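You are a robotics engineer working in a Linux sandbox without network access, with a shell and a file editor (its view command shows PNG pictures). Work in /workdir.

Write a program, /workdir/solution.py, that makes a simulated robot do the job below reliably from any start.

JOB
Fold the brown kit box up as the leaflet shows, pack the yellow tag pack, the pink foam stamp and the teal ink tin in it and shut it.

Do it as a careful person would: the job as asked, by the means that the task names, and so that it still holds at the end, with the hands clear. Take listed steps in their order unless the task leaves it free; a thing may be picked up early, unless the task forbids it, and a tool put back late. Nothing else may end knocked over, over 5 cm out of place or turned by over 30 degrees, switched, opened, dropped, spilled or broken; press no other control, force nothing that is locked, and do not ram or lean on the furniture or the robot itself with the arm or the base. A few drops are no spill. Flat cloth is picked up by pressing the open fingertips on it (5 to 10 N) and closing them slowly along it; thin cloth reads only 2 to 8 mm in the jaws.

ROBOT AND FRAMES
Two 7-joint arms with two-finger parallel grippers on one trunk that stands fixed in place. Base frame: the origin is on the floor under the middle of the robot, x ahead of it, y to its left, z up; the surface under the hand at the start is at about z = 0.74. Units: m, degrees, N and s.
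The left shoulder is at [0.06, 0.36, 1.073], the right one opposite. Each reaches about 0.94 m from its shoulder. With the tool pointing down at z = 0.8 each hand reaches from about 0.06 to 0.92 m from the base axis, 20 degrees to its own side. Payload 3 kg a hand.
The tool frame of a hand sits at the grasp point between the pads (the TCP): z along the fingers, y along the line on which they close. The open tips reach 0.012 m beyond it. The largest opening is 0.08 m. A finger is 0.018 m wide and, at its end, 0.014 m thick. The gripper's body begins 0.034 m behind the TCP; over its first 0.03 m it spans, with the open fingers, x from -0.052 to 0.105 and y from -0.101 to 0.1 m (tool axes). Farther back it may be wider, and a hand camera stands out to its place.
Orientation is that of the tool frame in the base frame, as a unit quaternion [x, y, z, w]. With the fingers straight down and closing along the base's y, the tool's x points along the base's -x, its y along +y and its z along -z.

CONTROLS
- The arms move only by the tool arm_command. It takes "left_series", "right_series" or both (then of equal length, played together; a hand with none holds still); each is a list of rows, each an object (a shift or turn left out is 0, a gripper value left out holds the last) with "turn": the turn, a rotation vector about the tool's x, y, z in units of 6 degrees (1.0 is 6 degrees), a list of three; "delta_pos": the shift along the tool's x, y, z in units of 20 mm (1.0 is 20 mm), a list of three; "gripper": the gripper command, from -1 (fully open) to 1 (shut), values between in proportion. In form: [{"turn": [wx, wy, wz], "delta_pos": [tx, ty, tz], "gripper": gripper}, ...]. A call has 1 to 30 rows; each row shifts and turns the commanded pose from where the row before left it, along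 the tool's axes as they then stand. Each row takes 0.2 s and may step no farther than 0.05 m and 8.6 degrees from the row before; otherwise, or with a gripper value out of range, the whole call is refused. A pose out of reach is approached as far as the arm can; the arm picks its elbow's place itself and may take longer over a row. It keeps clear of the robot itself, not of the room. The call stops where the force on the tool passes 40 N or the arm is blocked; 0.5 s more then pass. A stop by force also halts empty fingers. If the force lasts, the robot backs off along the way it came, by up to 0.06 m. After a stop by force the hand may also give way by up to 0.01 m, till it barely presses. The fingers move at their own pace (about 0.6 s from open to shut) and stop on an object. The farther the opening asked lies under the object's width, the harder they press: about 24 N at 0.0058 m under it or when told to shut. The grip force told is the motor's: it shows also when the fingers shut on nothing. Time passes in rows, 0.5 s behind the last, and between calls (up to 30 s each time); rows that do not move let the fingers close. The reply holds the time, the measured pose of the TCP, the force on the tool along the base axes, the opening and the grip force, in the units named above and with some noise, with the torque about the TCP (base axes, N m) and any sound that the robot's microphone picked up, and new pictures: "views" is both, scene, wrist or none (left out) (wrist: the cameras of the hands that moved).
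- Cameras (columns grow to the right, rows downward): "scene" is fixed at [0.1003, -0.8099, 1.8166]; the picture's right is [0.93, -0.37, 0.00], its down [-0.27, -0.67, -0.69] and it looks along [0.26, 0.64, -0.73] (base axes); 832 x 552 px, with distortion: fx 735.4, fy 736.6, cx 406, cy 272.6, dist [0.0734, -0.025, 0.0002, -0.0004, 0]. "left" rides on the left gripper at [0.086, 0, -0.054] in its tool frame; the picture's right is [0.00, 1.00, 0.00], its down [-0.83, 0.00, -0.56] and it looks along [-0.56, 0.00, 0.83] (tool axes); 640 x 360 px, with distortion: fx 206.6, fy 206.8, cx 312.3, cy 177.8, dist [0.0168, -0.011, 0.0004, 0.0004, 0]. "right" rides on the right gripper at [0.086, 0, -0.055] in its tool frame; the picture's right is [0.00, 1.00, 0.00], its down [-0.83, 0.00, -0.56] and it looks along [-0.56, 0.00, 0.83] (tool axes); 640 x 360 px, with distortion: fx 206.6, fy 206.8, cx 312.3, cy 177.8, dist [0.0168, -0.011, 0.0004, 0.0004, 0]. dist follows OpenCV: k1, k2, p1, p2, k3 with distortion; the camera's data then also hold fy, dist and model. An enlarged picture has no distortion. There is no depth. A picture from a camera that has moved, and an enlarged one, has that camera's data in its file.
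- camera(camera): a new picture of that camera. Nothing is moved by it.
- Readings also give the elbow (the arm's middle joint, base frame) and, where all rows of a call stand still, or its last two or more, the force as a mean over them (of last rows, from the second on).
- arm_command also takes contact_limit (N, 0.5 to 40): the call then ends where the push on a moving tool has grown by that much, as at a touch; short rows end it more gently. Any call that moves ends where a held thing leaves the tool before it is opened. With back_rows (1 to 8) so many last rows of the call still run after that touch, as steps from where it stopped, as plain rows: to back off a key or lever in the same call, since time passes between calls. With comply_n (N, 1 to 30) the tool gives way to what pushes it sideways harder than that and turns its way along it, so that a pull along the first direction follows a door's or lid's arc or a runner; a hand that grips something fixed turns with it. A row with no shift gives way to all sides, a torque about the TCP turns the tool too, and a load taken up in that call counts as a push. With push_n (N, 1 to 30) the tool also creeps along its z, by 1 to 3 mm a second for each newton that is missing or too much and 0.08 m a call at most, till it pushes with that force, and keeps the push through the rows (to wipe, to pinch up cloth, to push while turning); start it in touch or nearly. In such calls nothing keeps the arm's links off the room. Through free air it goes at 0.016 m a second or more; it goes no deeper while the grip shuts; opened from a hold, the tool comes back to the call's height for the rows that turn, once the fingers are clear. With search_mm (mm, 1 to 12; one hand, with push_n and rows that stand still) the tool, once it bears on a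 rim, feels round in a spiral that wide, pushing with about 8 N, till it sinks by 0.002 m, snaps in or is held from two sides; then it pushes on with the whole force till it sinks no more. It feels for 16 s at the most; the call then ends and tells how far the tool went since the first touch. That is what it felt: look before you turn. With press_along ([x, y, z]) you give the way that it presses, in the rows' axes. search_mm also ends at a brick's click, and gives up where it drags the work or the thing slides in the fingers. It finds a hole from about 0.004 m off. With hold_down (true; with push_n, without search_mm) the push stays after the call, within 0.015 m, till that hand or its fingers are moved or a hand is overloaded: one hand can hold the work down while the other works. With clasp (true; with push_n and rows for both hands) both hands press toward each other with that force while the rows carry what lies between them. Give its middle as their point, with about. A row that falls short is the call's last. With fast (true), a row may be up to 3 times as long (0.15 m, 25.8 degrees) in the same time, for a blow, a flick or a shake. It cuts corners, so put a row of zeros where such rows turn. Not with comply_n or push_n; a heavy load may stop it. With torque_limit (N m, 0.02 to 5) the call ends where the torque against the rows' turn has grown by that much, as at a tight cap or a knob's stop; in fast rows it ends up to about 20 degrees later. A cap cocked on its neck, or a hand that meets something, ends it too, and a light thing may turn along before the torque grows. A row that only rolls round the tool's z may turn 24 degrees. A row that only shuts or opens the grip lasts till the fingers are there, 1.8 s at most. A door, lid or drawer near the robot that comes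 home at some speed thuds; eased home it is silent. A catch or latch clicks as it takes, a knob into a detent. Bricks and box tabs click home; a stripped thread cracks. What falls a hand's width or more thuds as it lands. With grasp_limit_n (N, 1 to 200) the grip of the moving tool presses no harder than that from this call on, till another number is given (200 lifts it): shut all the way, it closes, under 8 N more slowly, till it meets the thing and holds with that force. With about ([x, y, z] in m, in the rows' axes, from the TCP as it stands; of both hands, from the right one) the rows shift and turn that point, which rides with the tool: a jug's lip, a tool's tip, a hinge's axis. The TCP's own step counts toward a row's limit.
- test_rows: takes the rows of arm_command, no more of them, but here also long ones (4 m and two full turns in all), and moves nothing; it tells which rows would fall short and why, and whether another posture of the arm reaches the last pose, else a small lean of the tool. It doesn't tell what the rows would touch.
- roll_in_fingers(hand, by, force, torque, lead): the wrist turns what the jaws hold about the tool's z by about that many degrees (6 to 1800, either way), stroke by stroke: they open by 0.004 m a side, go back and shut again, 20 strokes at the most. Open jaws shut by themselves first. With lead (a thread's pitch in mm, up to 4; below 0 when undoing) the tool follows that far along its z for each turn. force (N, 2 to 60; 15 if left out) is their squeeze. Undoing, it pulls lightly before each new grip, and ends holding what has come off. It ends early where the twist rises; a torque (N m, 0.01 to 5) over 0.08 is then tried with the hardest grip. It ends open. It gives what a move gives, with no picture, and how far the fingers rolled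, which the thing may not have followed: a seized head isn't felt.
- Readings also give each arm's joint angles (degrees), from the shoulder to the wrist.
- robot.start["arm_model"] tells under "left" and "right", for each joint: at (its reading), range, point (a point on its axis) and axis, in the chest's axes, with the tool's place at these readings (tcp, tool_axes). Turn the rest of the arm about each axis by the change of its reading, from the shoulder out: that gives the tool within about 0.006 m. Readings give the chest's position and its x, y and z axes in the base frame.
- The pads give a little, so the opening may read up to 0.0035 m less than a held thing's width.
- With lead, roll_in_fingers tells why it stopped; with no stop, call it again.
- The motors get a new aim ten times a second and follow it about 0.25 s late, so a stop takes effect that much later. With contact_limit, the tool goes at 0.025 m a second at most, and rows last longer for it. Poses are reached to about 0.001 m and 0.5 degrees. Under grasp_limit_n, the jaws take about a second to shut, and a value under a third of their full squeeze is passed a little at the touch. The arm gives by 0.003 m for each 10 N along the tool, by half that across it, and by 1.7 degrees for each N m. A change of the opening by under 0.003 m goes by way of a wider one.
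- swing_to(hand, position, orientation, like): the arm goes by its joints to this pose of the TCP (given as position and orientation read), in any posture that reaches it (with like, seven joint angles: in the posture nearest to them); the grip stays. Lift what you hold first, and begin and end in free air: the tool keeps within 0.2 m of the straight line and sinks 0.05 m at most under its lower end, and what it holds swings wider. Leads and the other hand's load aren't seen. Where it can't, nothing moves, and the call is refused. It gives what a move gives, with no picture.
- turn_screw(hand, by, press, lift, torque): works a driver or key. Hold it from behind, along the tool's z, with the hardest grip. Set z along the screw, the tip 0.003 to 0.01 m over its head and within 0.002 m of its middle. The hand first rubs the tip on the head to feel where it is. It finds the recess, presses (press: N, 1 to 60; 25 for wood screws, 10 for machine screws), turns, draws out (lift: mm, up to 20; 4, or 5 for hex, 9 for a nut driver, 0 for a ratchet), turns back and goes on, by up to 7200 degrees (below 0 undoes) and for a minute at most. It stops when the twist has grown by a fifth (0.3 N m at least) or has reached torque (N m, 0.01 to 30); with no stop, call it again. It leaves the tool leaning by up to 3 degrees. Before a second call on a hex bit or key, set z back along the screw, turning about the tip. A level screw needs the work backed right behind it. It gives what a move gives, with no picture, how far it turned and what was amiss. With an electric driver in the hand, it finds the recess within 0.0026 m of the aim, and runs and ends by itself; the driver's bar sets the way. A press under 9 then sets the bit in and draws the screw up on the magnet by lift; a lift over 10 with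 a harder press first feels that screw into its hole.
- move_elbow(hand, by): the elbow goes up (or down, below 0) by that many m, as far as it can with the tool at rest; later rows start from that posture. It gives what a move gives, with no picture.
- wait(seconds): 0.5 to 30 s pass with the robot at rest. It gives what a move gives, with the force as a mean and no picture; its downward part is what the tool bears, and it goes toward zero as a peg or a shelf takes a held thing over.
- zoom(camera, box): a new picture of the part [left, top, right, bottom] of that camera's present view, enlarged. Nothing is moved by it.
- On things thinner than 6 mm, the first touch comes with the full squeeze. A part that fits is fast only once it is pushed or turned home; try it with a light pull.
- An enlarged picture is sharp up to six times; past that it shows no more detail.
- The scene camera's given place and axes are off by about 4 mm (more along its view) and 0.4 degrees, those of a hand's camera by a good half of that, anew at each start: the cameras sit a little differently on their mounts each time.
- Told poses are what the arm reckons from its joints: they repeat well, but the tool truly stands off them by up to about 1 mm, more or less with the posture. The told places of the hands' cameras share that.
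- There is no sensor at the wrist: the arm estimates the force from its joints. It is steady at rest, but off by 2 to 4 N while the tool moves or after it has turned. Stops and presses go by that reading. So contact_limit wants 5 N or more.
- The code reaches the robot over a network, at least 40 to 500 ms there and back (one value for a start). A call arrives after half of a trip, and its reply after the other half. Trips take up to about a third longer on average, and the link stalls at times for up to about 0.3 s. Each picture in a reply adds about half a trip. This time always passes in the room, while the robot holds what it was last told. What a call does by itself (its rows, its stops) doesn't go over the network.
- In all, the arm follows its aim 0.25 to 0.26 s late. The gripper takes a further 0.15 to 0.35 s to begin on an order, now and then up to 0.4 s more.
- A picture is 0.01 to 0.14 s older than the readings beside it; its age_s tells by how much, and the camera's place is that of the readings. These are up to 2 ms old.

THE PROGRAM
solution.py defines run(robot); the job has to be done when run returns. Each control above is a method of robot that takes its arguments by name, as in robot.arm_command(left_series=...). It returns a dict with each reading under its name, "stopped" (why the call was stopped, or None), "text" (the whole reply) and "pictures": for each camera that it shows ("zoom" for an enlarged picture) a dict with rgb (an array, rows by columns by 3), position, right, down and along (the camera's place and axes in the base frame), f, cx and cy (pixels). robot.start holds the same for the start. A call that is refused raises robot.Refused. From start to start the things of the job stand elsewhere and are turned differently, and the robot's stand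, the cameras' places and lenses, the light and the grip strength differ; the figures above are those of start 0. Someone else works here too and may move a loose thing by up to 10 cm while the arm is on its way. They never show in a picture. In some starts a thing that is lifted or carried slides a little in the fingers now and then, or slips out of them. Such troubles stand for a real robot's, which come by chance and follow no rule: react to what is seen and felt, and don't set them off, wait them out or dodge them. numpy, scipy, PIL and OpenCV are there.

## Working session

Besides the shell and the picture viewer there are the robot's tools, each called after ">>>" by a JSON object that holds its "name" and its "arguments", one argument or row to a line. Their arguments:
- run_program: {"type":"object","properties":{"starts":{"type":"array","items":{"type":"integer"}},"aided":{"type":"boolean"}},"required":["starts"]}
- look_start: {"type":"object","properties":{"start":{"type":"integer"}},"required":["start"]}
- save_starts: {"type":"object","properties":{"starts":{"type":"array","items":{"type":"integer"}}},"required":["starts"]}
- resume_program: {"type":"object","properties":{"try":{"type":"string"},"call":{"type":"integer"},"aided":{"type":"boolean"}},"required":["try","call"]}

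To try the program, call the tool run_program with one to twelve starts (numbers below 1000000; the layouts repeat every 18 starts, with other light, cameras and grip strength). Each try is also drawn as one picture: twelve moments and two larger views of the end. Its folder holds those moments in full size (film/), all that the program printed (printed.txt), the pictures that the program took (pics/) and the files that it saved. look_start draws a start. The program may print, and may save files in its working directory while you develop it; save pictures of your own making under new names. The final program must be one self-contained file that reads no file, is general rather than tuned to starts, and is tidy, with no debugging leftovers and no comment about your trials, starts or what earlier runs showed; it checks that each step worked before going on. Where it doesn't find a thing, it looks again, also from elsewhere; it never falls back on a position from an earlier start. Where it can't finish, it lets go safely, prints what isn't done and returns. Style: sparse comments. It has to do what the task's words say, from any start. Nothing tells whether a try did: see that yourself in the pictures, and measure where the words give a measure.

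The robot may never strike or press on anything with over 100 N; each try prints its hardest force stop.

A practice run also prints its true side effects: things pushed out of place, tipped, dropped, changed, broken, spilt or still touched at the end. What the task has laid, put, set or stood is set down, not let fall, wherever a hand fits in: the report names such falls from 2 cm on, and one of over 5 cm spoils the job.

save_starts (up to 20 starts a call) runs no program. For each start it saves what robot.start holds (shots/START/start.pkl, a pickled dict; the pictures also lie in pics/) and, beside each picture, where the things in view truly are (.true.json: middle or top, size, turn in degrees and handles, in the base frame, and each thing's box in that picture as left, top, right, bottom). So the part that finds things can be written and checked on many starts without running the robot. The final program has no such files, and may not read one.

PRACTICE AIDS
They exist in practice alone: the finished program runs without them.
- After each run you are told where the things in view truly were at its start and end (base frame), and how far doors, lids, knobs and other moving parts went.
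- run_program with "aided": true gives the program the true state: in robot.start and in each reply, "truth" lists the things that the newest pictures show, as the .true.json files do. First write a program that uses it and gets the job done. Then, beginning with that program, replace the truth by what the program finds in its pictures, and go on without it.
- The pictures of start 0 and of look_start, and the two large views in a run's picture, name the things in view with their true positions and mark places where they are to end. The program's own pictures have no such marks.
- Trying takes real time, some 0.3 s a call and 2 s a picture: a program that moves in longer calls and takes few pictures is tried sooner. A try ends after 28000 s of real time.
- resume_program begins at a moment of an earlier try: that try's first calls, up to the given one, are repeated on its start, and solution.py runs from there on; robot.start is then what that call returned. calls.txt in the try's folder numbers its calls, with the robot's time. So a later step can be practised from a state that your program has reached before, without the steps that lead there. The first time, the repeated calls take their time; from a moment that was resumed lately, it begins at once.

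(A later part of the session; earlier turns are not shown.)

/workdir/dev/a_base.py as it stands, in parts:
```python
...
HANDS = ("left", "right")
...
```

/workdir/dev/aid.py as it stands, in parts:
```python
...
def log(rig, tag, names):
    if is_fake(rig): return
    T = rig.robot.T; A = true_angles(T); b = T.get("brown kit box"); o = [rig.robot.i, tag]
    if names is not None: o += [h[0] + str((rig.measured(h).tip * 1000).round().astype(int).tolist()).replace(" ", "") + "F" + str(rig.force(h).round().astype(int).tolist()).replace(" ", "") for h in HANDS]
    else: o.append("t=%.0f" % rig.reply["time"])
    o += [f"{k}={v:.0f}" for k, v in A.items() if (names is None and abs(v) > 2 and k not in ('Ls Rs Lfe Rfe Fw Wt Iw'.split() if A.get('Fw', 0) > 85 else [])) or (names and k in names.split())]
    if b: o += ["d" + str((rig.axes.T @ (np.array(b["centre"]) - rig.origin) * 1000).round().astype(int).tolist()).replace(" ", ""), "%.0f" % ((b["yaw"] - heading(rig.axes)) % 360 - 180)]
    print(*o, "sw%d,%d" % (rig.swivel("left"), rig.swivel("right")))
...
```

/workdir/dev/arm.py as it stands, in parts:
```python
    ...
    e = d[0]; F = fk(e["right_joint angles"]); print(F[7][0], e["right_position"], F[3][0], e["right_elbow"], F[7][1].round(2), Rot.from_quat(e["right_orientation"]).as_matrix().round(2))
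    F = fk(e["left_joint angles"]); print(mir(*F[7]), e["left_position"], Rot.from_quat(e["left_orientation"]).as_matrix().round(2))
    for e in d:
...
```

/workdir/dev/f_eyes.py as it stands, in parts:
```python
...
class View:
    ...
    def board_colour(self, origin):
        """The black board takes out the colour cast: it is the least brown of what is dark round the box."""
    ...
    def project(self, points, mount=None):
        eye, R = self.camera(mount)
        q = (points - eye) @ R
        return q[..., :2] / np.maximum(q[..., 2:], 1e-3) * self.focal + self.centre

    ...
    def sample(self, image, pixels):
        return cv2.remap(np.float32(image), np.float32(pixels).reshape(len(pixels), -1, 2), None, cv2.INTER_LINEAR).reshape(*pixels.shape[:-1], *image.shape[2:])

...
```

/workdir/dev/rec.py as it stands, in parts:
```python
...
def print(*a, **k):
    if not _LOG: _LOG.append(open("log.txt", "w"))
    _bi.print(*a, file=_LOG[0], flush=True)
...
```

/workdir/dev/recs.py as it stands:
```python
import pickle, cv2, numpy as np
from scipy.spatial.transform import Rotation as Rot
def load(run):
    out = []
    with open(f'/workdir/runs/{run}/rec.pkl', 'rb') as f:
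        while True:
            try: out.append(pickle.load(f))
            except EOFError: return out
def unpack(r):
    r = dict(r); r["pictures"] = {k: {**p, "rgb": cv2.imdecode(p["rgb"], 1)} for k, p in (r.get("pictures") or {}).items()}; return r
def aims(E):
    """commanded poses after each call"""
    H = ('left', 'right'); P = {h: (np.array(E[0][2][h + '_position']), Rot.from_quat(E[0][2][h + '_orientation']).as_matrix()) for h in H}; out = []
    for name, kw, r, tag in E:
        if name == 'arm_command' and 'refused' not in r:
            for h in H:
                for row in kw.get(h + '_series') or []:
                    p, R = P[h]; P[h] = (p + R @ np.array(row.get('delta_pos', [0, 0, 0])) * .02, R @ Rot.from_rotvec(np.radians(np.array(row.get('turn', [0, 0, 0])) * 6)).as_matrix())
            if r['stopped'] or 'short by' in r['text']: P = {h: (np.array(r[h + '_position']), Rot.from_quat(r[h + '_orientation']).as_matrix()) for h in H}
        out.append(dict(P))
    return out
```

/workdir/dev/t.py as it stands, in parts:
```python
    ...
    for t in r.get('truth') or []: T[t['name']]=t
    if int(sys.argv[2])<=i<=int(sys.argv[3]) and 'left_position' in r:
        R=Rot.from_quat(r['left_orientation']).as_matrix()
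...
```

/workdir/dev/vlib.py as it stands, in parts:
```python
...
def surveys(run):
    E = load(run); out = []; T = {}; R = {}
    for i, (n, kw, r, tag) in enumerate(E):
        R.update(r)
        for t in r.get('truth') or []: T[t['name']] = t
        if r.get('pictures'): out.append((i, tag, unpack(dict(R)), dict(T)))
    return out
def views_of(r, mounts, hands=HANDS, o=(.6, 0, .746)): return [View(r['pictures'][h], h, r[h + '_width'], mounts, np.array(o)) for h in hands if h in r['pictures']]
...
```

```bash
cd /workdir/dev; python3 - <<'E'
from recs import *
E=load('054_start2')
for i in (248,249,257,260,261,262):
    r=E[i][2]; print(i,r['left_joint angles'],r['left_elbow'],np.round(r['left_position'],3), r['text'][:160].replace('\n',' | ') if r['stopped'] else '')
E
for s in 0 7 8 14; do echo "--- $s"; grep -E "^[0-9]+ == |board|item|again|plan|MISS|^[a-z ]*: |Hitch|followed" ../runs/054_start$s/log.txt | sed -E 's/ t=([0-9]+).*/ t\1/' | grep -vE "== (shove|far|near|carry|back ears|front ears)" | cut -c1-170; done
```

```text
248 [64.1, 38.7, -23.8, 102.6, 21.3, 43.6, -57.8] [0.2019, 0.144, 1.2731] [ 0.543 -0.079  0.838] 
249 [65.2, 40.4, -24.2, 103.9, 23.2, 39.3, -58.3] [0.2008, 0.1361, 1.265] [ 0.541 -0.078  0.818] time: 432.1 | left_position: [0.5413, -0.0785, 0.8185] | left_orientation: [0.685, 0.728, 0.008, 0.011] | left_force: [2.1, -0.1, -1.3] | left_wrist_torque: [0.02, 0.25
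257 [59.0, 15.7, -24.4, 124.6, 13.3, 39.7, -61.3] [0.1702, 0.242, 1.3571] [0.523 0.034 0.919] 
260 [58.9, 15.7, -24.3, 124.6, 13.3, 39.8, -61.4] [0.1709, 0.2421, 1.3569] [0.523 0.034 0.918] 
261 [47.3, -24.5, -30.7, 154.9, -13.5, 51.3, 12.9] [0.046, 0.4371, 1.39] [0.411 0.244 0.978] time: 451.8 | left_position: [0.4113, 0.2445, 0.9782] | left_orientation: [0.134, 0.99, -0.007, -0.037] | left_force: [-0.6, 1.4, 2.0] | left_wrist_torque: [0.0, -0.26,
262 [42.2, -24.0, -24.9, 154.3, -10.8, 52.9, 11.1] [0.0391, 0.426, 1.3921] [0.41  0.244 0.984] time: 453.5 | left_position: [0.4097, 0.244, 0.9844] | left_orientation: [0.134, 0.99, -0.002, -0.042] | left_force: [0.7, -0.4, 2.5] | left_wrist_torque: [0.16, -0.15,
--- 0
5 == begin sup0.87 err-1.5,1.2,-0.1  t9
board [-180.   -0.    0.] 0.0 0.349 [array([-0.7, -1.5,  1.2, -0.3, -0.1,  0.1]), array([ 1.7, -1.1,  3.8, -0. ,  0.1,  0.1])]
plan pink foam stamp room 129 az 129 [-0.145  0.22   0.006]
again sc0.84 err-1,1,1 [-0.  3.  0.]
plan pink foam stamp room 126 az 129 [-0.145  0.223  0.006]
again sc0.68 err-1,-0,1 [ 0. -1.  0.]
park: stopped in row 4 (left hand): the held thing left the tool; the commanded pose is now the measured one
item pink foam stamp sc0.79 err-2,-1,1 [-146.  221.    0.]
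21 == park sup0.92 err-1.5,1.2,-0.1  t31
plan pink foam stamp room 131 az 129 [-0.146  0.221  0.006]
again sc0.83 err-2,-0,-1 [-0.  1.  0.]
plan pink foam stamp room 131 az 127 [-0.146  0.222  0.006]
again sc0.71 err-2,-0,-1 [0. 0. 0.]
item pink foam stamp sc0.79 err-1,-2,0 [-131.  268.    0.]
40 == park sup0.91 err-1.7,1.4,-0.1  t58
132 == front wall sup0.80 err-2.1,1.6,-0.2 Iw:94~85 t227
225 == flap1 sup0.74 err-2.0,1.3,-0.0  t389
240 == flap2 sup0.67 err-1.6,1.0,-0.1 Fl:93~98 t414
271 == back wall sup0.75 err-1.4,1.1,-0.2  t462
plan yellow tag pack room 66 az 166 [0.195 0.375 0.006]
again sc0.69 err0,-0,0 [1. 0. 0.]
plan yellow tag pack room 68 az 168 [0.195 0.375 0.006]
again sc0.74 err0,-1,0 [-0. -1.  0.]
pack: stopped in row 9 (left hand): the held thing left the tool; the commanded pose is now the measured one
item yellow tag pack sc0.65 err1,-2,-1 [167. 304.   0.]
289 == pack sup0.77 err-1.3,1.1,-0.1  t486
plan yellow tag pack room 59 az 153 [0.167 0.304 0.006]
again sc0.69 err-0,-0,-1 [-1.  2.  0.]
plan yellow tag pack room 61 az 153 [0.166 0.306 0.006]
again sc0.70 err-0,-1,1 [-0. -1.  0.]
item yellow tag pack sc0.66 err-2,-4,-1 [33. -9.  0.]
305 == pack sup0.71 err-1.4,1.4,-0.1  t508
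plan pink foam stamp room 82 az 83 [-0.068  0.319  0.006]
again sc0.83 err-2,0,0 [-1.  2.  0.]
plan pink foam stamp room 82 az 83 [-0.069  0.321  0.006]
again sc0.88 err-2,0,0 [0. 0. 0.]
item pink foam stamp sc0.71 err-3,-2,1 [-37. -35.   0.]
321 == pack sup0.76 err-1.3,1.2,0.1  t531
plan teal ink tin room 9 az 97 [0.045 0.482 0.006]
again sc0.83 err-3,3,-4 [4. 8. 0.]
plan teal ink tin room 7 az 117 [0.049 0.49  0.006]
pack: the teal ink tin is no longer there
item teal ink tin sc0.69 err-7,-4,-4 [ 44. 483.   0.]
332 == pack sup0.79 err-1.2,1.0,0.0 Lid:11~5 t547
plan teal ink tin room 8 az 97 [0.044 0.483 0.006]
again sc0.83 err-3,3,-4 [4. 7. 0.]
plan teal ink tin room 7 az 117 [0.049 0.49  0.006]
pack: the teal ink tin is no longer there
item teal ink tin sc0.75 err-6,-4,-4 [ 45. 483.   0.]
343 == pack sup0.71 err-1.3,1.3,-0.0 Lid:11~6 t562
plan teal ink tin room 8 az 97 [0.045 0.483 0.006]
again sc0.81 err-3,3,-4 [3. 7. 0.]
plan teal ink tin room 7 az 117 [0.048 0.49  0.006]
again sc0.45 err-4,2,-4 [-1. -1.  0.]
item teal ink tin sc0.84 err-3,-1,4 [-38.  21.   0.]
359 == pack sup0.74 err-1.3,1.3,0.0  t587
370 followed sup0.33 err-2.0,-3.9,-3.9 Bw:90~45 Lid:64~6 Lw:88~54 Rw:88~51 l[-34,112,77]F[0,0,2] r[60,12,104]F[-1,4,4] Bw=90 Lid=64 Lw=88 Rw=88 Fl=93 d[2,4,1] 4 sw1,35
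380 == shut sup0.57 err-1.4,0.8,-0.2  t633
--- 7
5 == begin sup0.88 err-0.4,0.1,-0.0  t9
board [-180.   -0.    0.] 0.0 0.35 [array([ 4.3, -3.1, -4.5, -0.1,  0.5, -0.2]), array([ 1.3, -2.5,  0.8, -0. , -0. ,  0.1])]
100 == front wall sup0.71 err-1.2,0.7,0.1 Wt:86~95 t192
193 == flap1 sup0.75 err-0.6,0.7,0.0  t358
208 == flap2 sup0.67 err-0.7,-0.7,-0.1  t385
239 == back wall sup0.68 err-1.2,-0.8,0.2  t436
plan yellow tag pack room 32 az 112 [0.205 0.427 0.006]
again sc0.62 err-1,-1,-1 [-1.  2.  0.]
plan yellow tag pack room 32 az 112 [0.204 0.428 0.006]
again sc0.70 err-0,-0,1 [1. 1. 0.]
item yellow tag pack sc0.67 err-1,-3,0 [35. -7.  0.]
256 == pack sup0.69 err-1.1,0.1,0.1  t463
plan pink foam stamp room 68 az 104 [0.005 0.421 0.006]
again sc0.85 err-1,-0,1 [1. 1. 0.]
plan pink foam stamp room 69 az 106 [0.006 0.422 0.006]
again sc0.87 err-1,-0,-1 [0. 0. 0.]
item pink foam stamp sc0.73 err-3,-4,-1 [-37. -36.   0.]
272 == pack sup0.69 err-1.1,-0.6,0.1  t489
plan teal ink tin room 67 az 97 [0.128 0.344 0.006]
again sc0.86 err-1,0,3 [2. 1. 0.]
plan teal ink tin room 68 az 97 [0.13  0.345 0.006]
again sc0.79 err-2,0,3 [-1.  0.  0.]
item teal ink tin sc0.86 err-2,-3,0 [-36.  22.   0.]
288 == pack sup0.66 err-1.1,-0.6,0.2  t513
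299 followed sup0.74 err-1.2,0.9,-0.9 Fl:93~87 l[-34,108,78]F[0,-3,0] r[60,8,104]F[0,7,4] Bw=88 Lid=65 Lw=88 Rw=88 Fl=93 d[2,-1,1] 1 sw1,36
309 == shut sup0.53 err-1.2,0.3,-0.1 Fl:93~72 t560
--- 8
5 == begin sup0.89 err-0.6,-0.5,-0.0  t8
board [-180.   -0.    0.] 0.0 0.35 [array([ 0.2, -1.3,  1.5, -0.2,  0. ,  0.2]), array([-0.4, -3.4, -0.3,  0. ,  0.1,  0. ])]
plan teal ink tin room 44 az 101 [-0.153  0.184  0.006]
again sc0.83 err-0,0,2 [0. 0. 0.]
plan teal ink tin room 44 az 101 [-0.153  0.184  0.006]
again sc0.80 err-0,0,2 [0. 0. 0.]
item teal ink tin sc0.83 err-1,0,3 [-31. 271.   0.]
24 == park sup0.91 err-0.3,-0.4,-0.0  t38
121 == front wall sup0.84 err-0.4,-0.5,-0.1 Wt:82~71 t225
211 == flap1 sup0.78 err-0.9,-0.2,0.1  t387
226 == flap2 sup0.70 err-0.3,-0.4,-0.0 Fl:92~99 t414
257 == back wall sup0.72 err0.1,-0.2,-0.2 Fl:92~99 t463
plan yellow tag pack room 34 az 92 [0.115 0.456 0.006]
again sc0.60 err0,-1,0 [ 1. -1.  0.]
plan yellow tag pack room 34 az 94 [0.117 0.455 0.006]
again sc0.65 err0,0,0 [0. 1. 0.]
item yellow tag pack sc0.65 err1,-5,0 [35. -7.  0.]
273 == pack sup0.74 err0.0,-0.3,-0.3 Fl:92~98 t488
plan pink foam stamp room 31 az 103 [-0.116  0.35   0.006]
again sc0.85 err0,-1,1 [-0. -1.  0.]
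plan pink foam stamp room 31 az 105 [-0.116  0.349  0.006]
again sc0.86 err0,-1,-1 [0. 0. 0.]
item pink foam stamp sc0.76 err-1,-4,-1 [-35. -36.   0.]
289 == pack sup0.81 err-0.0,-0.2,-0.3 Fl:92~98 t513
plan teal ink tin room 124 az 98 [-0.005  0.329  0.006]
again sc0.89 err0,0,3 [-0.  1.  0.]
plan teal ink tin room 124 az 98 [-0.005  0.33   0.006]
again sc0.81 err0,0,3 [0. 0. 0.]
item teal ink tin sc0.89 err-0,-4,1 [-35.  22.   0.]
305 == pack sup0.78 err-0.2,-0.4,-0.1 Fl:92~98 t537
317 followed sup0.77 err-0.1,0.6,-0.9  l[-35,109,78]F[2,-1,2] r[59,9,103]F[3,1,1] Bw=89 Lid=66 Lw=88 Rw=88 Fl=92 d[0,-1,1] 1 sw13,32
328 == shut sup0.65 err-0.3,-0.4,-0.1 Fl:92~73 t589
--- 14
5 == begin sup0.90 err-0.0,-0.5,-0.0  t8
board [-181.    0.    0.] 0.0 0.351 [array([-0.8, -1.1,  0.8, -0.1, -0. ,  0. ]), array([ 1.1,  3.4,  2.9, -0.2,  0.1, -0.1])]
102 == front wall sup0.76 err-0.1,-0.5,-0.1 Wt:82~94 Lfe:90~84 Rfe:90~83 t198
179 == flap1 sup0.71 err-0.4,-0.5,-0.0  t348
194 == flap2 sup0.67 err-0.0,-0.4,-0.1 Fl:93~99 t376
back wall: stopped in row 10 (left hand): the force on the tool passed its limit at 45 N (the readings are from after the stop); the commanded pose is now the measured on
223 == back wall sup0.75 err1.3,-0.6,-0.3 Fl:93~99 t415
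241 == back wall sup0.80 err0.6,-0.5,-0.5 Fl:93~99 t450
plan yellow tag pack room 44 az 155 [0.065 0.456 0.006]
again sc0.61 err0,-2,-1 [ 0. -2.  0.]
plan yellow tag pack room 44 az 155 [0.065 0.454 0.006]
again sc0.61 err0,-1,-1 [0. 1. 0.]
item yellow tag pack sc0.66 err1,-2,-1 [33. -5.  0.]
257 == pack sup0.80 err0.5,-0.7,-0.4 Fl:93~99 t476
plan pink foam stamp room 7 az 127 [0.005 0.542 0.006]
again sc0.82 err0,-0,0 [-0. -0.  0.]
plan pink foam stamp room 6 az 125 [0.005 0.542 0.006]
again sc0.83 err0,-0,0 [0. 0. 0.]
item pink foam stamp sc0.63 err0,-4,-1 [-35. -36.   0.]
273 == pack sup0.79 err0.6,-0.3,-0.3 Fl:93~99 t504
plan teal ink tin room 7 az 99 [0.176 0.341 0.006]
again sc0.88 err0,1,-4 [ 8. -5.  0.]
plan teal ink tin room 11 az 109 [0.184 0.336 0.006]
again sc0.82 err0,1,-4 [0. 0. 0.]
item teal ink tin sc0.84 err-1,-2,-5 [-35.  22.   0.]
289 == pack sup0.84 err0.4,0.1,-0.4 Fl:93~99 t530
301 followed sup0.53 err-0.1,0.5,-1.3  l[-37,110,78]F[1,0,1] r[58,10,104]F[0,-1,3] Bw=88 Lid=65 Lw=88 Rw=88 Fl=93 d[0,-1,1] 1 sw11,32
312 == shut sup0.62 err-0.0,0.4,-0.2 Fl:93~66 t582
```

```bash
cd /workdir/runs; tail -14 054_start0/log.txt | cut -c1-170; echo; sed -n '/^207 ==/,/^241 ==/p' 054_start14/log.txt | cut -c1-200; cd ../dev; python3 - <<'E'
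from recs import *
E=load('054_start0')
ims=[]
for i,(n,kw,r,tag) in enumerate(E):
    if n=='camera' and (322<i<332 or i==370): print(i,tag,kw); ims.append(unpack(r)['pictures'][kw['camera']]['rgb'])
ims=[ims[0],ims[1],ims[2],ims[-1]]
cv2.imwrite('/tmp/s.png',np.vstack([np.hstack(ims[:2]),np.hstack(ims[2:])])[...,::-1])
E
```

```text
plan teal ink tin room 7 az 117 [0.048 0.49  0.006]
again sc0.45 err-4,2,-4 [-1. -1.  0.]
low [-3. -2.  8.]
item teal ink tin sc0.84 err-3,-1,4 [-38.  21.   0.]
359 == pack sup0.74 err-1.3,1.3,0.0  t=587 Lbe=93 Rbe=90 Bw=42 Lid=11 Lw=51 Rw=53 Fl=93 d[2,-1,1] -0 sw-1,40
362 up l[-49,73,58]F[-5,1,22] r[71,-10,141]F[-3,1,0] Bw=42 Lid=36 Lw=51 Rw=53 d[2,-1,2] -0 sw4,64
366 squeezed l[-92,-18,148]F[-12,-5,1] r[44,-24,148]F[8,1,0] Bw=87 Lid=28 Lw=106 Rw=108 d[-2,5,1] 3 sw-21,68
367 58 l[-89,23,93]F[-6,-2,-2] r[41,19,105]F[2,1,5] Bw=87 Lid=57 Lw=105 Rw=115 d[-2,3,2] 4 sw-21,52
368 rel l[-130,22,95]F[0,-4,1] r[59,12,121]F[-1,4,0] Bw=87 Lid=57 Lw=88 Rw=88 d[2,4,1] 4 sw-22,39
370 followed sup0.33 err-2.0,-3.9,-3.9 Bw:90~45 Lid:64~6 Lw:88~54 Rw:88~51 l[-34,112,77]F[0,0,2] r[60,12,104]F[-1,4,4] Bw=90 Lid=64 Lw=88 Rw=88 Fl=93 d[2,4,1] 4 sw1,35
372 tuck l[-35,72,75]F[0,1,1] r[60,12,104]F[-2,3,3] Lid=64 Lw=88 Rw=88 Fl=112 d[2,4,1] 4 sw2,35
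373 77 l[-35,74,62]F[-1,2,1] r[59,19,84]F[-4,2,7] Lid=75 Lw=88 Rw=88 Fl=114 d[2,4,1] 4 sw3,35
375 home l[-35,134,102]F[-1,-2,2] r[60,22,58]F[-2,4,5] Bw=90 Lid=92 Lw=88 Rw=88 Fl=93 d[2,5,1] 4 sw1,35
380 == shut sup0.57 err-1.4,0.8,-0.2  t=633 Lbe=92 Rbe=90 Bw=90 Lid=92 Lw=88 Rw=88 Fl=93 d[1,0,1] 0 sw-2,33

207 == carry sup0.71 err0.1,-0.5,-0.1 Fl:93~99 t=393 Lbe=93 Rbe=91 Lw=52 Rw=53 Fl=93 d[0,1,1] 0 sw1,36
211 held 0.0026 l[-92,49,30]F[-4,0,8] r[-12,-198,160]F[1,-3,1] Ls=90 Rs=90 d[0,0,1] 0 sw8,36
214 under l[-92,50,51]F[-3,-2,1] r[-83,-293,8]F[0,-3,1] Bw=0 Lid=-0 d[-1,2,1] -1 sw12,50
back wall: stopped in row 10 (left hand): the force on the tool passed its limit at 45 N (the readings are from after the stop); the commanded pose is now the measured one
223 == back wall sup0.75 err1.3,-0.6,-0.3 Fl:93~99 t=415 Lbe=93 Rbe=91 Lw=52 Rw=53 Fl=93 d[-2,1,1] 0 sw2,37
227 held 0.0026 l[-91,49,30]F[-5,0,8] r[-5,-303,201]F[1,-1,0] Ls=90 Rs=91 d[0,1,2] 0 sw8,37
230 under l[-91,50,50]F[-2,-3,-1] r[-83,-292,8]F[1,-2,1] Bw=-6 Lid=-3 d[0,-1,28] 0 sw12,48
231 lowered l[-91,49,30]F[-6,0,13] r[-83,-290,9]F[1,-4,0] Bw=4 Lid=4 d[0,1,3] 0 sw8,48
232 top l[-90,49,30]F[-5,-1,12] r[-84,-26,177]F[1,-2,1] Lbe=92 Rbe=91 Bw=90 Lid=27 d[1,1,2] 0 sw8,42
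241 == back wall sup0.80 err0.6,-0.5,-0.5 Fl:93~99 t=450 Lbe=92 Rbe=91 Bw=41 Lid=11 Lw=52 Rw=53 Fl=93 d[0,0,1] 0 sw2,36
323 pack {'camera': 'left'}
325 pack {'camera': 'left'}
328 pack> {'camera': 'left'}
329 pack> {'camera': 'right'}
370 ramp {'camera': 'left'}
```

View /tmp/s.png

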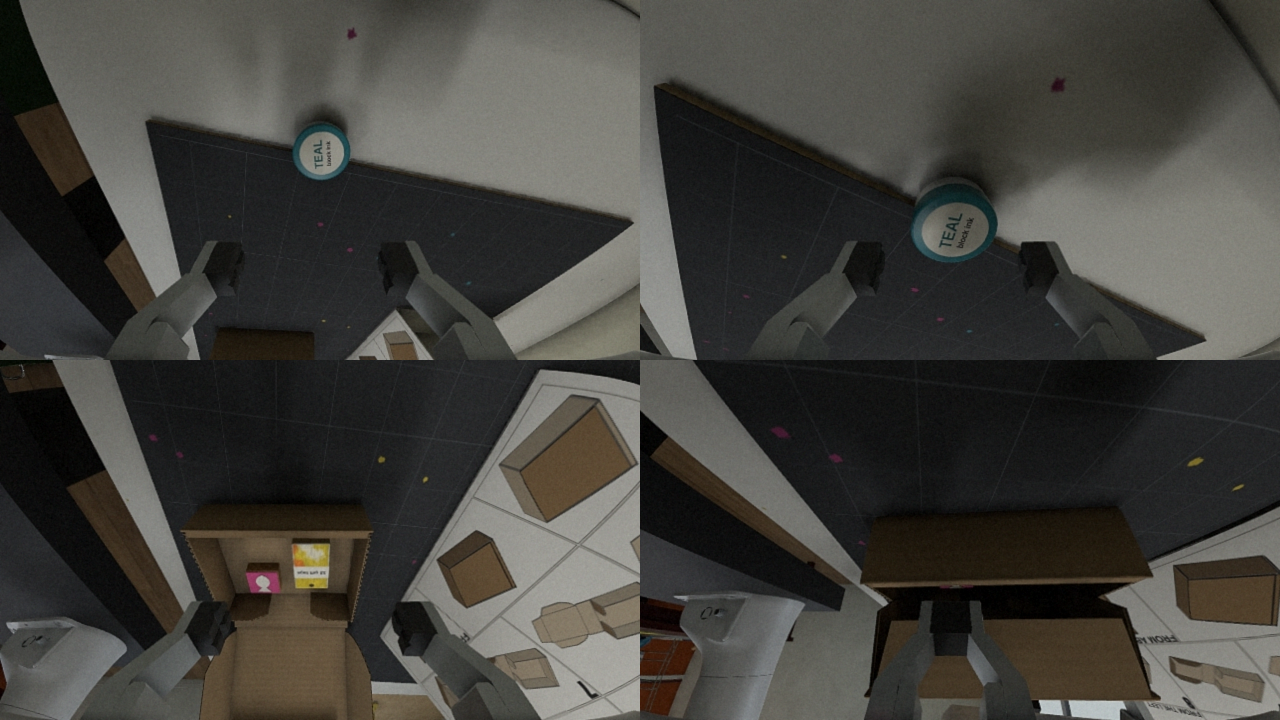

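```bash
cd /workdir/runs; for s in 7 8 14; do tail -9 054_start$s/log.txt | cut -c1-150 | grep -E "up|squee|58|tuck"; done; cd ../dev; cat > t.py <<'E'
from vlib import *
S=surveys('054_start0'); m={h:np.zeros(6) for h in HANDS}
for i,tag,r,T in S:
    if i in (323,325):
        v=views_of(r,m,['left'],o=(.49,-.075,.746))[0]; b=v.board_colour(np.array((.49,-.075,.746))); print(i,np.exp(b)-4)
        c=np.array(T['teal ink tin']['centre'])+(0,0,.01)
        for d in (0,.01,.02,.022):
            p=v.project(c+np.array([[d,0,0],[-d,0,0],[0,d,0],[0,-d,0]])); L=np.log(v.sample(v.rgb,p)+4)-b
            print(d,np.c_[L[:,1],L[:,0]-L[:,1],L[:,2]-L[:,1]].round(2).tolist())
E
python3 t.py
```

```text
291 up l[-49,73,59]F[-3,-1,27] r[70,-9,142]F[-1,6,4] Bw=42 Lid=36 Lw=51 Rw=54 d[2,1,1] -0 sw2,64
295 squeezed l[-92,-17,147]F[-9,-3,1] r[45,-24,150]F[10,8,3] Bw=88 Lid=27 Lw=110 Rw=105 d[1,3,1] 1 sw-24,68
296 58 l[-90,22,93]F[-4,-2,2] r[43,19,107]F[7,6,3] Bw=88 Lid=58 Lw=109 Rw=114 d[-1,1,1] 2 sw-22,53
299 followed sup0.74 err-1.2,0.9,-0.9 Fl:93~87 l[-34,108,78]F[0,-3,0] r[60,8,104]F[0,7,4] Bw=88 Lid=65 Lw=88 Rw=88 Fl=93 d[2,-1,1] 1 sw1,36
301 tuck l[-35,72,74]F[2,-1,0] r[61,12,104]F[0,8,4] Lid=66 Lw=88 Rw=88 Fl=108 d[2,1,1] 1 sw1,36
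304 home l[-35,134,102]F[1,-3,-1] r[60,22,58]F[0,7,6] Bw=90 Lid=92 Lw=88 Rw=88 Fl=93 d[1,1,1] 1 sw0,36
309 == shut sup0.53 err-1.2,0.3,-0.1 Fl:93~72 t=560 Lbe=91 Rbe=91 Bw=90 Lid=92 Lw=88 Rw=88 Fl=93 d[1,0,1] -0 sw-3,33
313 58 l[-90,22,94]F[-2,1,2] r[42,18,105]F[8,-3,3] Bw=89 Lid=57 Lw=110 Rw=112 d[-1,0,1] 2 sw-15,54
314 rel l[-131,21,95]F[0,0,2] r[59,12,121]F[3,0,0] Bw=89 Lid=58 Lw=88 Rw=88 d[1,1,1] 2 sw-16,44
317 followed sup0.77 err-0.1,0.6,-0.9  l[-35,109,78]F[2,-1,2] r[59,9,103]F[3,1,1] Bw=89 Lid=66 Lw=88 Rw=88 Fl=92 d[0,-1,1] 1 sw13,32
319 tuck l[-35,72,75]F[2,2,2] r[59,11,104]F[4,-1,1] Lid=66 Lw=88 Rw=88 Fl=107 d[0,-1,1] 1 sw13,32
328 == shut sup0.65 err-0.3,-0.4,-0.1 Fl:92~73 t=589 Lbe=91 Rbe=92 Bw=90 Lid=92 Lw=88 Rw=88 Fl=92 d[1,1,1] 0 sw3,34
297 58 l[-91,23,93]F[-1,3,1] r[42,19,104]F[6,-2,2] Bw=88 Lid=57 Lw=108 Rw=110 d[-1,0,1] 2 sw-15,53
298 rel l[-130,22,95]F[3,2,0] r[60,12,120]F[2,-1,-1] Bw=88 Lid=58 Lw=88 Rw=89 d[2,2,1] 1 sw-16,44
301 followed sup0.53 err-0.1,0.5,-1.3  l[-37,110,78]F[1,0,1] r[58,10,104]F[0,-1,3] Bw=88 Lid=65 Lw=88 Rw=88 Fl=93 d[0,-1,1] 1 sw11,32
303 tuck l[-35,73,74]F[2,0,1] r[60,12,104]F[0,-1,1] Lid=66 Lw=88 Rw=88 Fl=106 d[1,0,1] 1 sw11,32
312 == shut sup0.62 err-0.0,0.4,-0.2 Fl:93~66 t=582 Lbe=92 Rbe=91 Bw=90 Lid=92 Lw=88 Rw=88 Fl=93 d[0,-1,1] 1 sw2,36
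323 [32.5475 33.5805 34.5948]
0 [[1.0700000524520874, -0.05000000074505806, -0.09000000357627869], [1.0700000524520874, -0.05000000074505806, -0.09000000357627869], [1.0700000524520874, -0.05000000074505806, -0.09000000357627869], [1.0700000524520874, -0.05000000074505806, -0.09000000357627869]]
0.01 [[1.3600000143051147, 0.05000000074505806, -0.09000000357627869], [1.2699999809265137, 0.029999999329447746, -0.10000000149011612], [1.2899999618530273, 0.03999999910593033, -0.09000000357627869], [1.159999966621399, -0.029999999329447746, -0.07000000029802322]]
0.02 [[0.7799999713897705, -0.6600000262260437, 0.05000000074505806], [0.7699999809265137, -0.3199999928474426, -0.019999999552965164], [1.2599999904632568, 0.009999999776482582, -0.09000000357627869], [1.090000033378601, -0.20000000298023224, -0.0]]
0.022 [[0.6800000071525574, -0.5899999737739563, 0.029999999329447746], [0.6600000262260437, -0.6299999952316284, 0.029999999329447746], [0.8799999952316284, -0.20000000298023224, -0.03999999910593033], [1.090000033378601, -0.25999999046325684, 0.009999999776482582]]
325 [34.3242 35.6442 36.7137]
0 [[0.3199999928474426, -0.14000000059604645, -0.07999999821186066], [0.3199999928474426, -0.14000000059604645, -0.07999999821186066], [0.3199999928474426, -0.14000000059604645, -0.07999999821186066], [0.3199999928474426, -0.14000000059604645, -0.07999999821186066]]
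0.01 [[0.8600000143051147, 0.05000000074505806, -0.14000000059604645], [1.0499999523162842, 0.029999999329447746, -0.11999999731779099], [0.800000011920929, 0.05999999865889549, -0.12999999523162842], [0.949999988079071, -0.009999999776482582, -0.10000000149011612]]
0.02 [[0.44999998807907104, -0.3400000035762787, -0.05000000074505806], [0.75, -0.20000000298023224, -0.009999999776482582], [0.7300000190734863, -0.009999999776482582, -0.12999999523162842], [1.1399999856948853, 0.03999999910593033, -0.10999999940395355]]
0.022 [[0.30000001192092896, -0.8299999833106995, 0.009999999776482582], [0.6899999976158142, -0.23999999463558197, 0.009999999776482582], [0.09000000357627869, -0.7099999785423279, -0.029999999329447746], [1.1100000143051147, -0.0, -0.09000000357627869]]
```

```bash
cd /workdir/dev; cat > calls.py <<'E'
from recs import *
import sys
E=load(sys.argv[1]); T={}; names=sys.argv[4:] or ['brown kit box']
for i,(n,kw,r,tag) in enumerate(E):
    now={t['name']:t for t in r.get('truth') or []}
    if int(sys.argv[2])<=i<=int(sys.argv[3]) and 'left_position' in r:
        o=[i,n[:4],len(kw.get('left_series') or kw.get('right_series') or []),'t%.0f'%r['time']]
        for h in ('left','right'):
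            if h+'_series' in kw or kw.get('hand')==h: o+=[h[0],(np.array(r[h+'_position'])*1000).round().astype(int).tolist(),np.round(r[h+'_force']).astype(int).tolist(),r[h+'_width']]
        o.append((r['stopped'] or '')[:30])
        for k in names:
            t=now.get(k) or now.get('brown kit box '+k)
            if t: o.append((t['now'],) if 'now' in t else (np.round(np.array(t['centre'])*1000).astype(int).tolist(),t['yaw'],t.get('tilt')))
        print(*o)
E
python3 calls.py 054_start14 209 220; python3 calls.py 054_start14 226 232
```

```text
209 arm_ 2 t397 l [520, -29, 788] [-1, -2, 0] 0.0499  ([619, -76, 747], -177.0, 0)
210 arm_ 4 t398 l [525, -29, 788] [-1, -2, -1] 0.0026  ([619, -76, 748], -177.0, 0)
211 arm_ 1 t399 l [525, -29, 788] [-4, 0, 8] 0.0026  ([619, -77, 747], -177.0, 0)
212 arm_ 8 t401 r [552, -394, 767] [0, -2, -1] 0.0  ([619, -77, 747], -177.0, 0)
213 arm_ 4 t403 l [525, -27, 808] [-2, -1, 3] 0.0024  ([618, -75, 747], -178.0, 0)
214 arm_ 4 t404 r [551, -379, 765] [1, -3, 1] 0.0  ([618, -75, 747], -178.0, 0)
215 arm_ 10 t407 l [527, -29, 803] [-3, -1, 1] 0.0024 r [551, -377, 767] [0, -4, 0] 0.0 stopped in row 10 (left hand): ([619, -75, 748], -178.0, 0)
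216 arm_ 1 t408 l [527, -29, 803] [-3, -2, 1] 0.0024  ([619, -74, 748], -178.0, 0)
217 arm_ 3 t410 l [528, -29, 802] [-2, -3, -1] 0.0302  ([622, -74, 747], -179.0, 0)
218 arm_ 1 t411 r [551, -377, 767] [1, -1, -1] 0.0  ([622, -74, 747], -179.0, 0)
219 arm_ 3 t412 r [550, -376, 767] [2, -1, 0] 0.03  ([622, -72, 747], -179.0, 0)
220 arm_ 2 t413 l [526, -28, 842] [-2, -2, 0] 0.0302 r [551, -376, 843] [2, -2, -1] 0.03  ([622, -72, 747], -179.0, 0)
226 arm_ 4 t421 l [532, -22, 787] [-3, -2, 0] 0.0026  ([624, -72, 749], -179.0, 1)
227 arm_ 1 t422 l [532, -22, 787] [-5, 0, 8] 0.0026  ([624, -72, 748], -179.0, 1)
228 arm_ 7 t424 r [546, -387, 767] [0, -2, 0] 0.0  ([624, -72, 748], -179.0, 1)
229 arm_ 4 t425 l [532, -20, 807] [-3, -3, -2] 0.0026  ([624, -74, 775], -179.0, 6)
230 arm_ 4 t427 r [546, -372, 765] [1, -2, 1] 0.0  ([624, -74, 774], -179.0, 6)
231 arm_ 10 t430 l [532, -22, 788] [-6, 0, 13] 0.0026 r [546, -369, 767] [1, -4, 0] 0.0  ([624, -72, 749], -179.0, 1)
232 arm_ 27 t436 r [540, -106, 934] [1, -2, 1] 0.0  ([625, -72, 748], -179.0, 0)
```

```bash
cd /workdir/dev; python3 - <<'E'
from recs import *
for run in ('054_start0','054_start2','054_start7','054_start8','054_start14'):
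    E=load(run); d={}
    for i,(n,kw,r,tag) in enumerate(E):
        if 'left_elbow' in r: d[tag]=max(d.get(tag,(0,)),(round(r['left_elbow'][1],3),i))
    print(run,sorted(((v,k) for k,v in d.items()),reverse=True)[:5])
E
grep -h "lowered" ../runs/054_*/log.txt | cut -c1-90; grep -n "def follow" -A25 arm.py; grep -n "def parts" -A22 arm.py
```

```text
054_start0 [((0.395, 288), 'pack>'), ((0.37, 322), 'pack'), ((0.355, 20), 'park>'), ((0.348, 1), None), ((0.333, 33), 'park')]
054_start2 [((0.437, 261), 'pack>'), ((0.363, 1), None), ((0.319, 148), 'near wing'), ((0.319, 142), 'far wing>'), ((0.317, 155), 'near wing>')]
054_start7 [((0.355, 1), None), ((0.349, 257), 'pack'), ((0.317, 12), 'shove>'), ((0.316, 206), 'flap2>'), ((0.315, 191), 'flap1>')]
054_start8 [((0.378, 258), 'pack'), ((0.359, 1), None), ((0.354, 99), 'front wall'), ((0.351, 23), 'park>'), ((0.344, 17), 'park')]
054_start14 [((0.381, 263), 'pack'), ((0.353, 1), None), ((0.322, 192), 'flap2>'), ((0.322, 33), 'near side>'), ((0.321, 164), 'flap1')]
112 lowered l[60,194,27]F[1,-4,-4] r[92,-39,31]F[-4,2,9] Fw=15 Wt=8 Iw=7 d[2,0,1] 0 sw6,40
216 lowered l[-86,-199,6]F[-5,9,23] r[-52,-339,4]F[-4,-5,0] Lid=0 Rw=92 Fl=8 d[-2,1,2] 0 s
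261 lowered l[-91,49,30]F[0,1,12] r[-83,-290,10]F[-2,0,-1] Bw=4 Lid=4 d[0,-2,2] -0 sw2,49
82 lowered l[60,194,27]F[0,1,0] r[92,-39,29]F[-2,-3,7] Fw=15 Wt=8 Iw=7 d[0,1,2] 0 sw3,31
170 lowered l[-86,-200,7]F[-8,7,21] r[-52,-339,4]F[3,-8,-2] Lid=0 Rw=93 Fl=10 d[0,1,2] 0 s
231 lowered l[-91,49,30]F[-6,0,13] r[-83,-290,9]F[1,-4,0] Bw=4 Lid=4 d[0,1,3] 0 sw8,48
77 lowered l[60,195,28]F[-1,3,1] r[92,-39,30]F[-2,-1,14] Fw=14 Wt=8 Iw=8 d[1,0,1] 0 sw-3,3
179 lowered l[-87,-200,7]F[-7,10,23] r[-51,-338,4]F[2,-3,2] Lid=0 Rw=93 Fl=14 d[0,1,2] 0 s
224 lowered l[-91,49,30]F[-4,3,14] r[-83,-289,10]F[0,-1,4] Bw=5 Lid=4 d[1,-2,2] -0 sw0,52
80 lowered l[60,194,28]F[1,3,-1] r[92,-39,31]F[1,6,12] Fw=15 Wt=8 Iw=7 d[1,1,2] -0 sw-1,34
184 lowered l[-86,-200,6]F[-7,11,23] r[-52,-338,4]F[1,3,3] Lid=0 Rw=92 Fl=11 d[-1,2,2] 1 s
229 lowered l[-91,49,30]F[-6,4,14] r[-83,-290,9]F[0,5,3] Bw=4 Lid=4 d[0,1,2] -0 sw2,50
101 lowered l[60,194,27]F[2,1,2] r[92,-40,30]F[0,-2,6] Fw=15 Wt=9 Iw=8 d[-1,1,2] 0 sw11,34
202 lowered l[-86,-200,7]F[-5,9,22] r[-52,-338,4]F[2,-6,-1] Lid=-0 Rw=94 Fl=11 d[-1,3,3] 0
247 lowered l[-91,50,30]F[-3,3,10] r[-83,-290,10]F[5,-3,1] Bw=4 Lid=4 d[-1,0,1] -0 sw10,49
35:def follow(h, q, p, R, W=np.ones(7), step=0.02, turn=4):
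36-    """differential IK along the straight way to (p, R)"""
37-    if h == "left": p, R = mir(p, R)
38-    q = np.array(q, float); p0, R0 = fk(q)[7]; rv = Rot.from_matrix(R0.T @ R).as_rotvec()
39-    n = max(1, int(np.ceil(max(np.linalg.norm(p - p0) / step, np.degrees(np.linalg.norm(rv)) / turn))))
40-    for i in range(1, n + 1):
41-        pi, Ri = p0 + (p - p0) * i / n, R0 @ Rot.from_rotvec(rv * i / n).as_matrix()
42-        for _ in range(6):
43-            F = fk(q); e = np.r_[pi - F[7][0], Rot.from_matrix(Ri @ F[7][1].T).as_rotvec()]
44-            if np.abs(e).max() < 2e-4: break
45-            J = jac(F) * W; free = np.ones(7)
46-            for _ in range(3):
47-                Jf = J * free; dq = np.degrees(W * free * (Jf.T @ np.linalg.solve(Jf @ Jf.T + 1e-5 * np.eye(6), e)))
48-                bad = (q + dq > HI) | (q + dq < LO)
49-                if not bad.any(): break
50-                free[bad] = 0
51-            q = np.clip(q + dq, LO, HI)
52-    return q, np.abs(e).max()
53-def cyl(a, b, r, n=12):
54-    a, b = np.array(a, float), np.array(b, float); z = (b - a) / np.linalg.norm(b - a)
55-    x = np.cross(z, [0.3, 0.5, 0.81]); x /= np.linalg.norm(x); y = np.cross(z, x)
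56-    c = np.array([r * (np.cos(t) * x + np.sin(t) * y) for t in np.arange(n) * 2 * np.pi / n])
57-    return np.r_[a + c, b + c]
58-def box(x, y, z): return np.array([[i, j, k] for i in x for j in y for k in z], float)
59-T0 = 0.0123
60-def hand_parts(w):
75:def parts(h, q, w=0.0):
76-    F = fk(q); out = {}
77-    for i, d in LINKS.items():
78-        for k, V in d.items(): out[k] = V @ F[i][1].T + F[i][0]
79-    for k, V in hand_parts(w).items(): out[k] = V @ F[7][1].T + F[7][0]
80-    return {k: V @ M for k, V in out.items()} if h == "left" else out
81-def gap(A, B):
82-    """distance of two convex point sets (0 if they overlap), Gilbert's method"""
83-    v = A.mean(0) - B.mean(0); best = -1
84-    for _ in range(150):
85-        n = np.linalg.norm(v)
86-        if n < 3e-4: return 0.0
87-        s = A[np.argmin(A @ v)] - B[np.argmax(B @ v)]
88-        best = max(best, s @ v / n)
89-        if n - best < 4e-4: break
90-        d = s - v; v = v + d * np.clip(-(v @ d) / (d @ d), 0, 1)
91-    return max(best, 0.0)
92-def nearest(PA, PB, lim=0.06, k=1):
93-    res = []
94-    for a, A in PA.items():
95-        la, ha = A.min(0), A.max(0)
96-        for b, B in PB.items():
97-            if np.linalg.norm(np.maximum(0, np.maximum(la - B.max(0), B.min(0) - ha))) > lim: continue
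```

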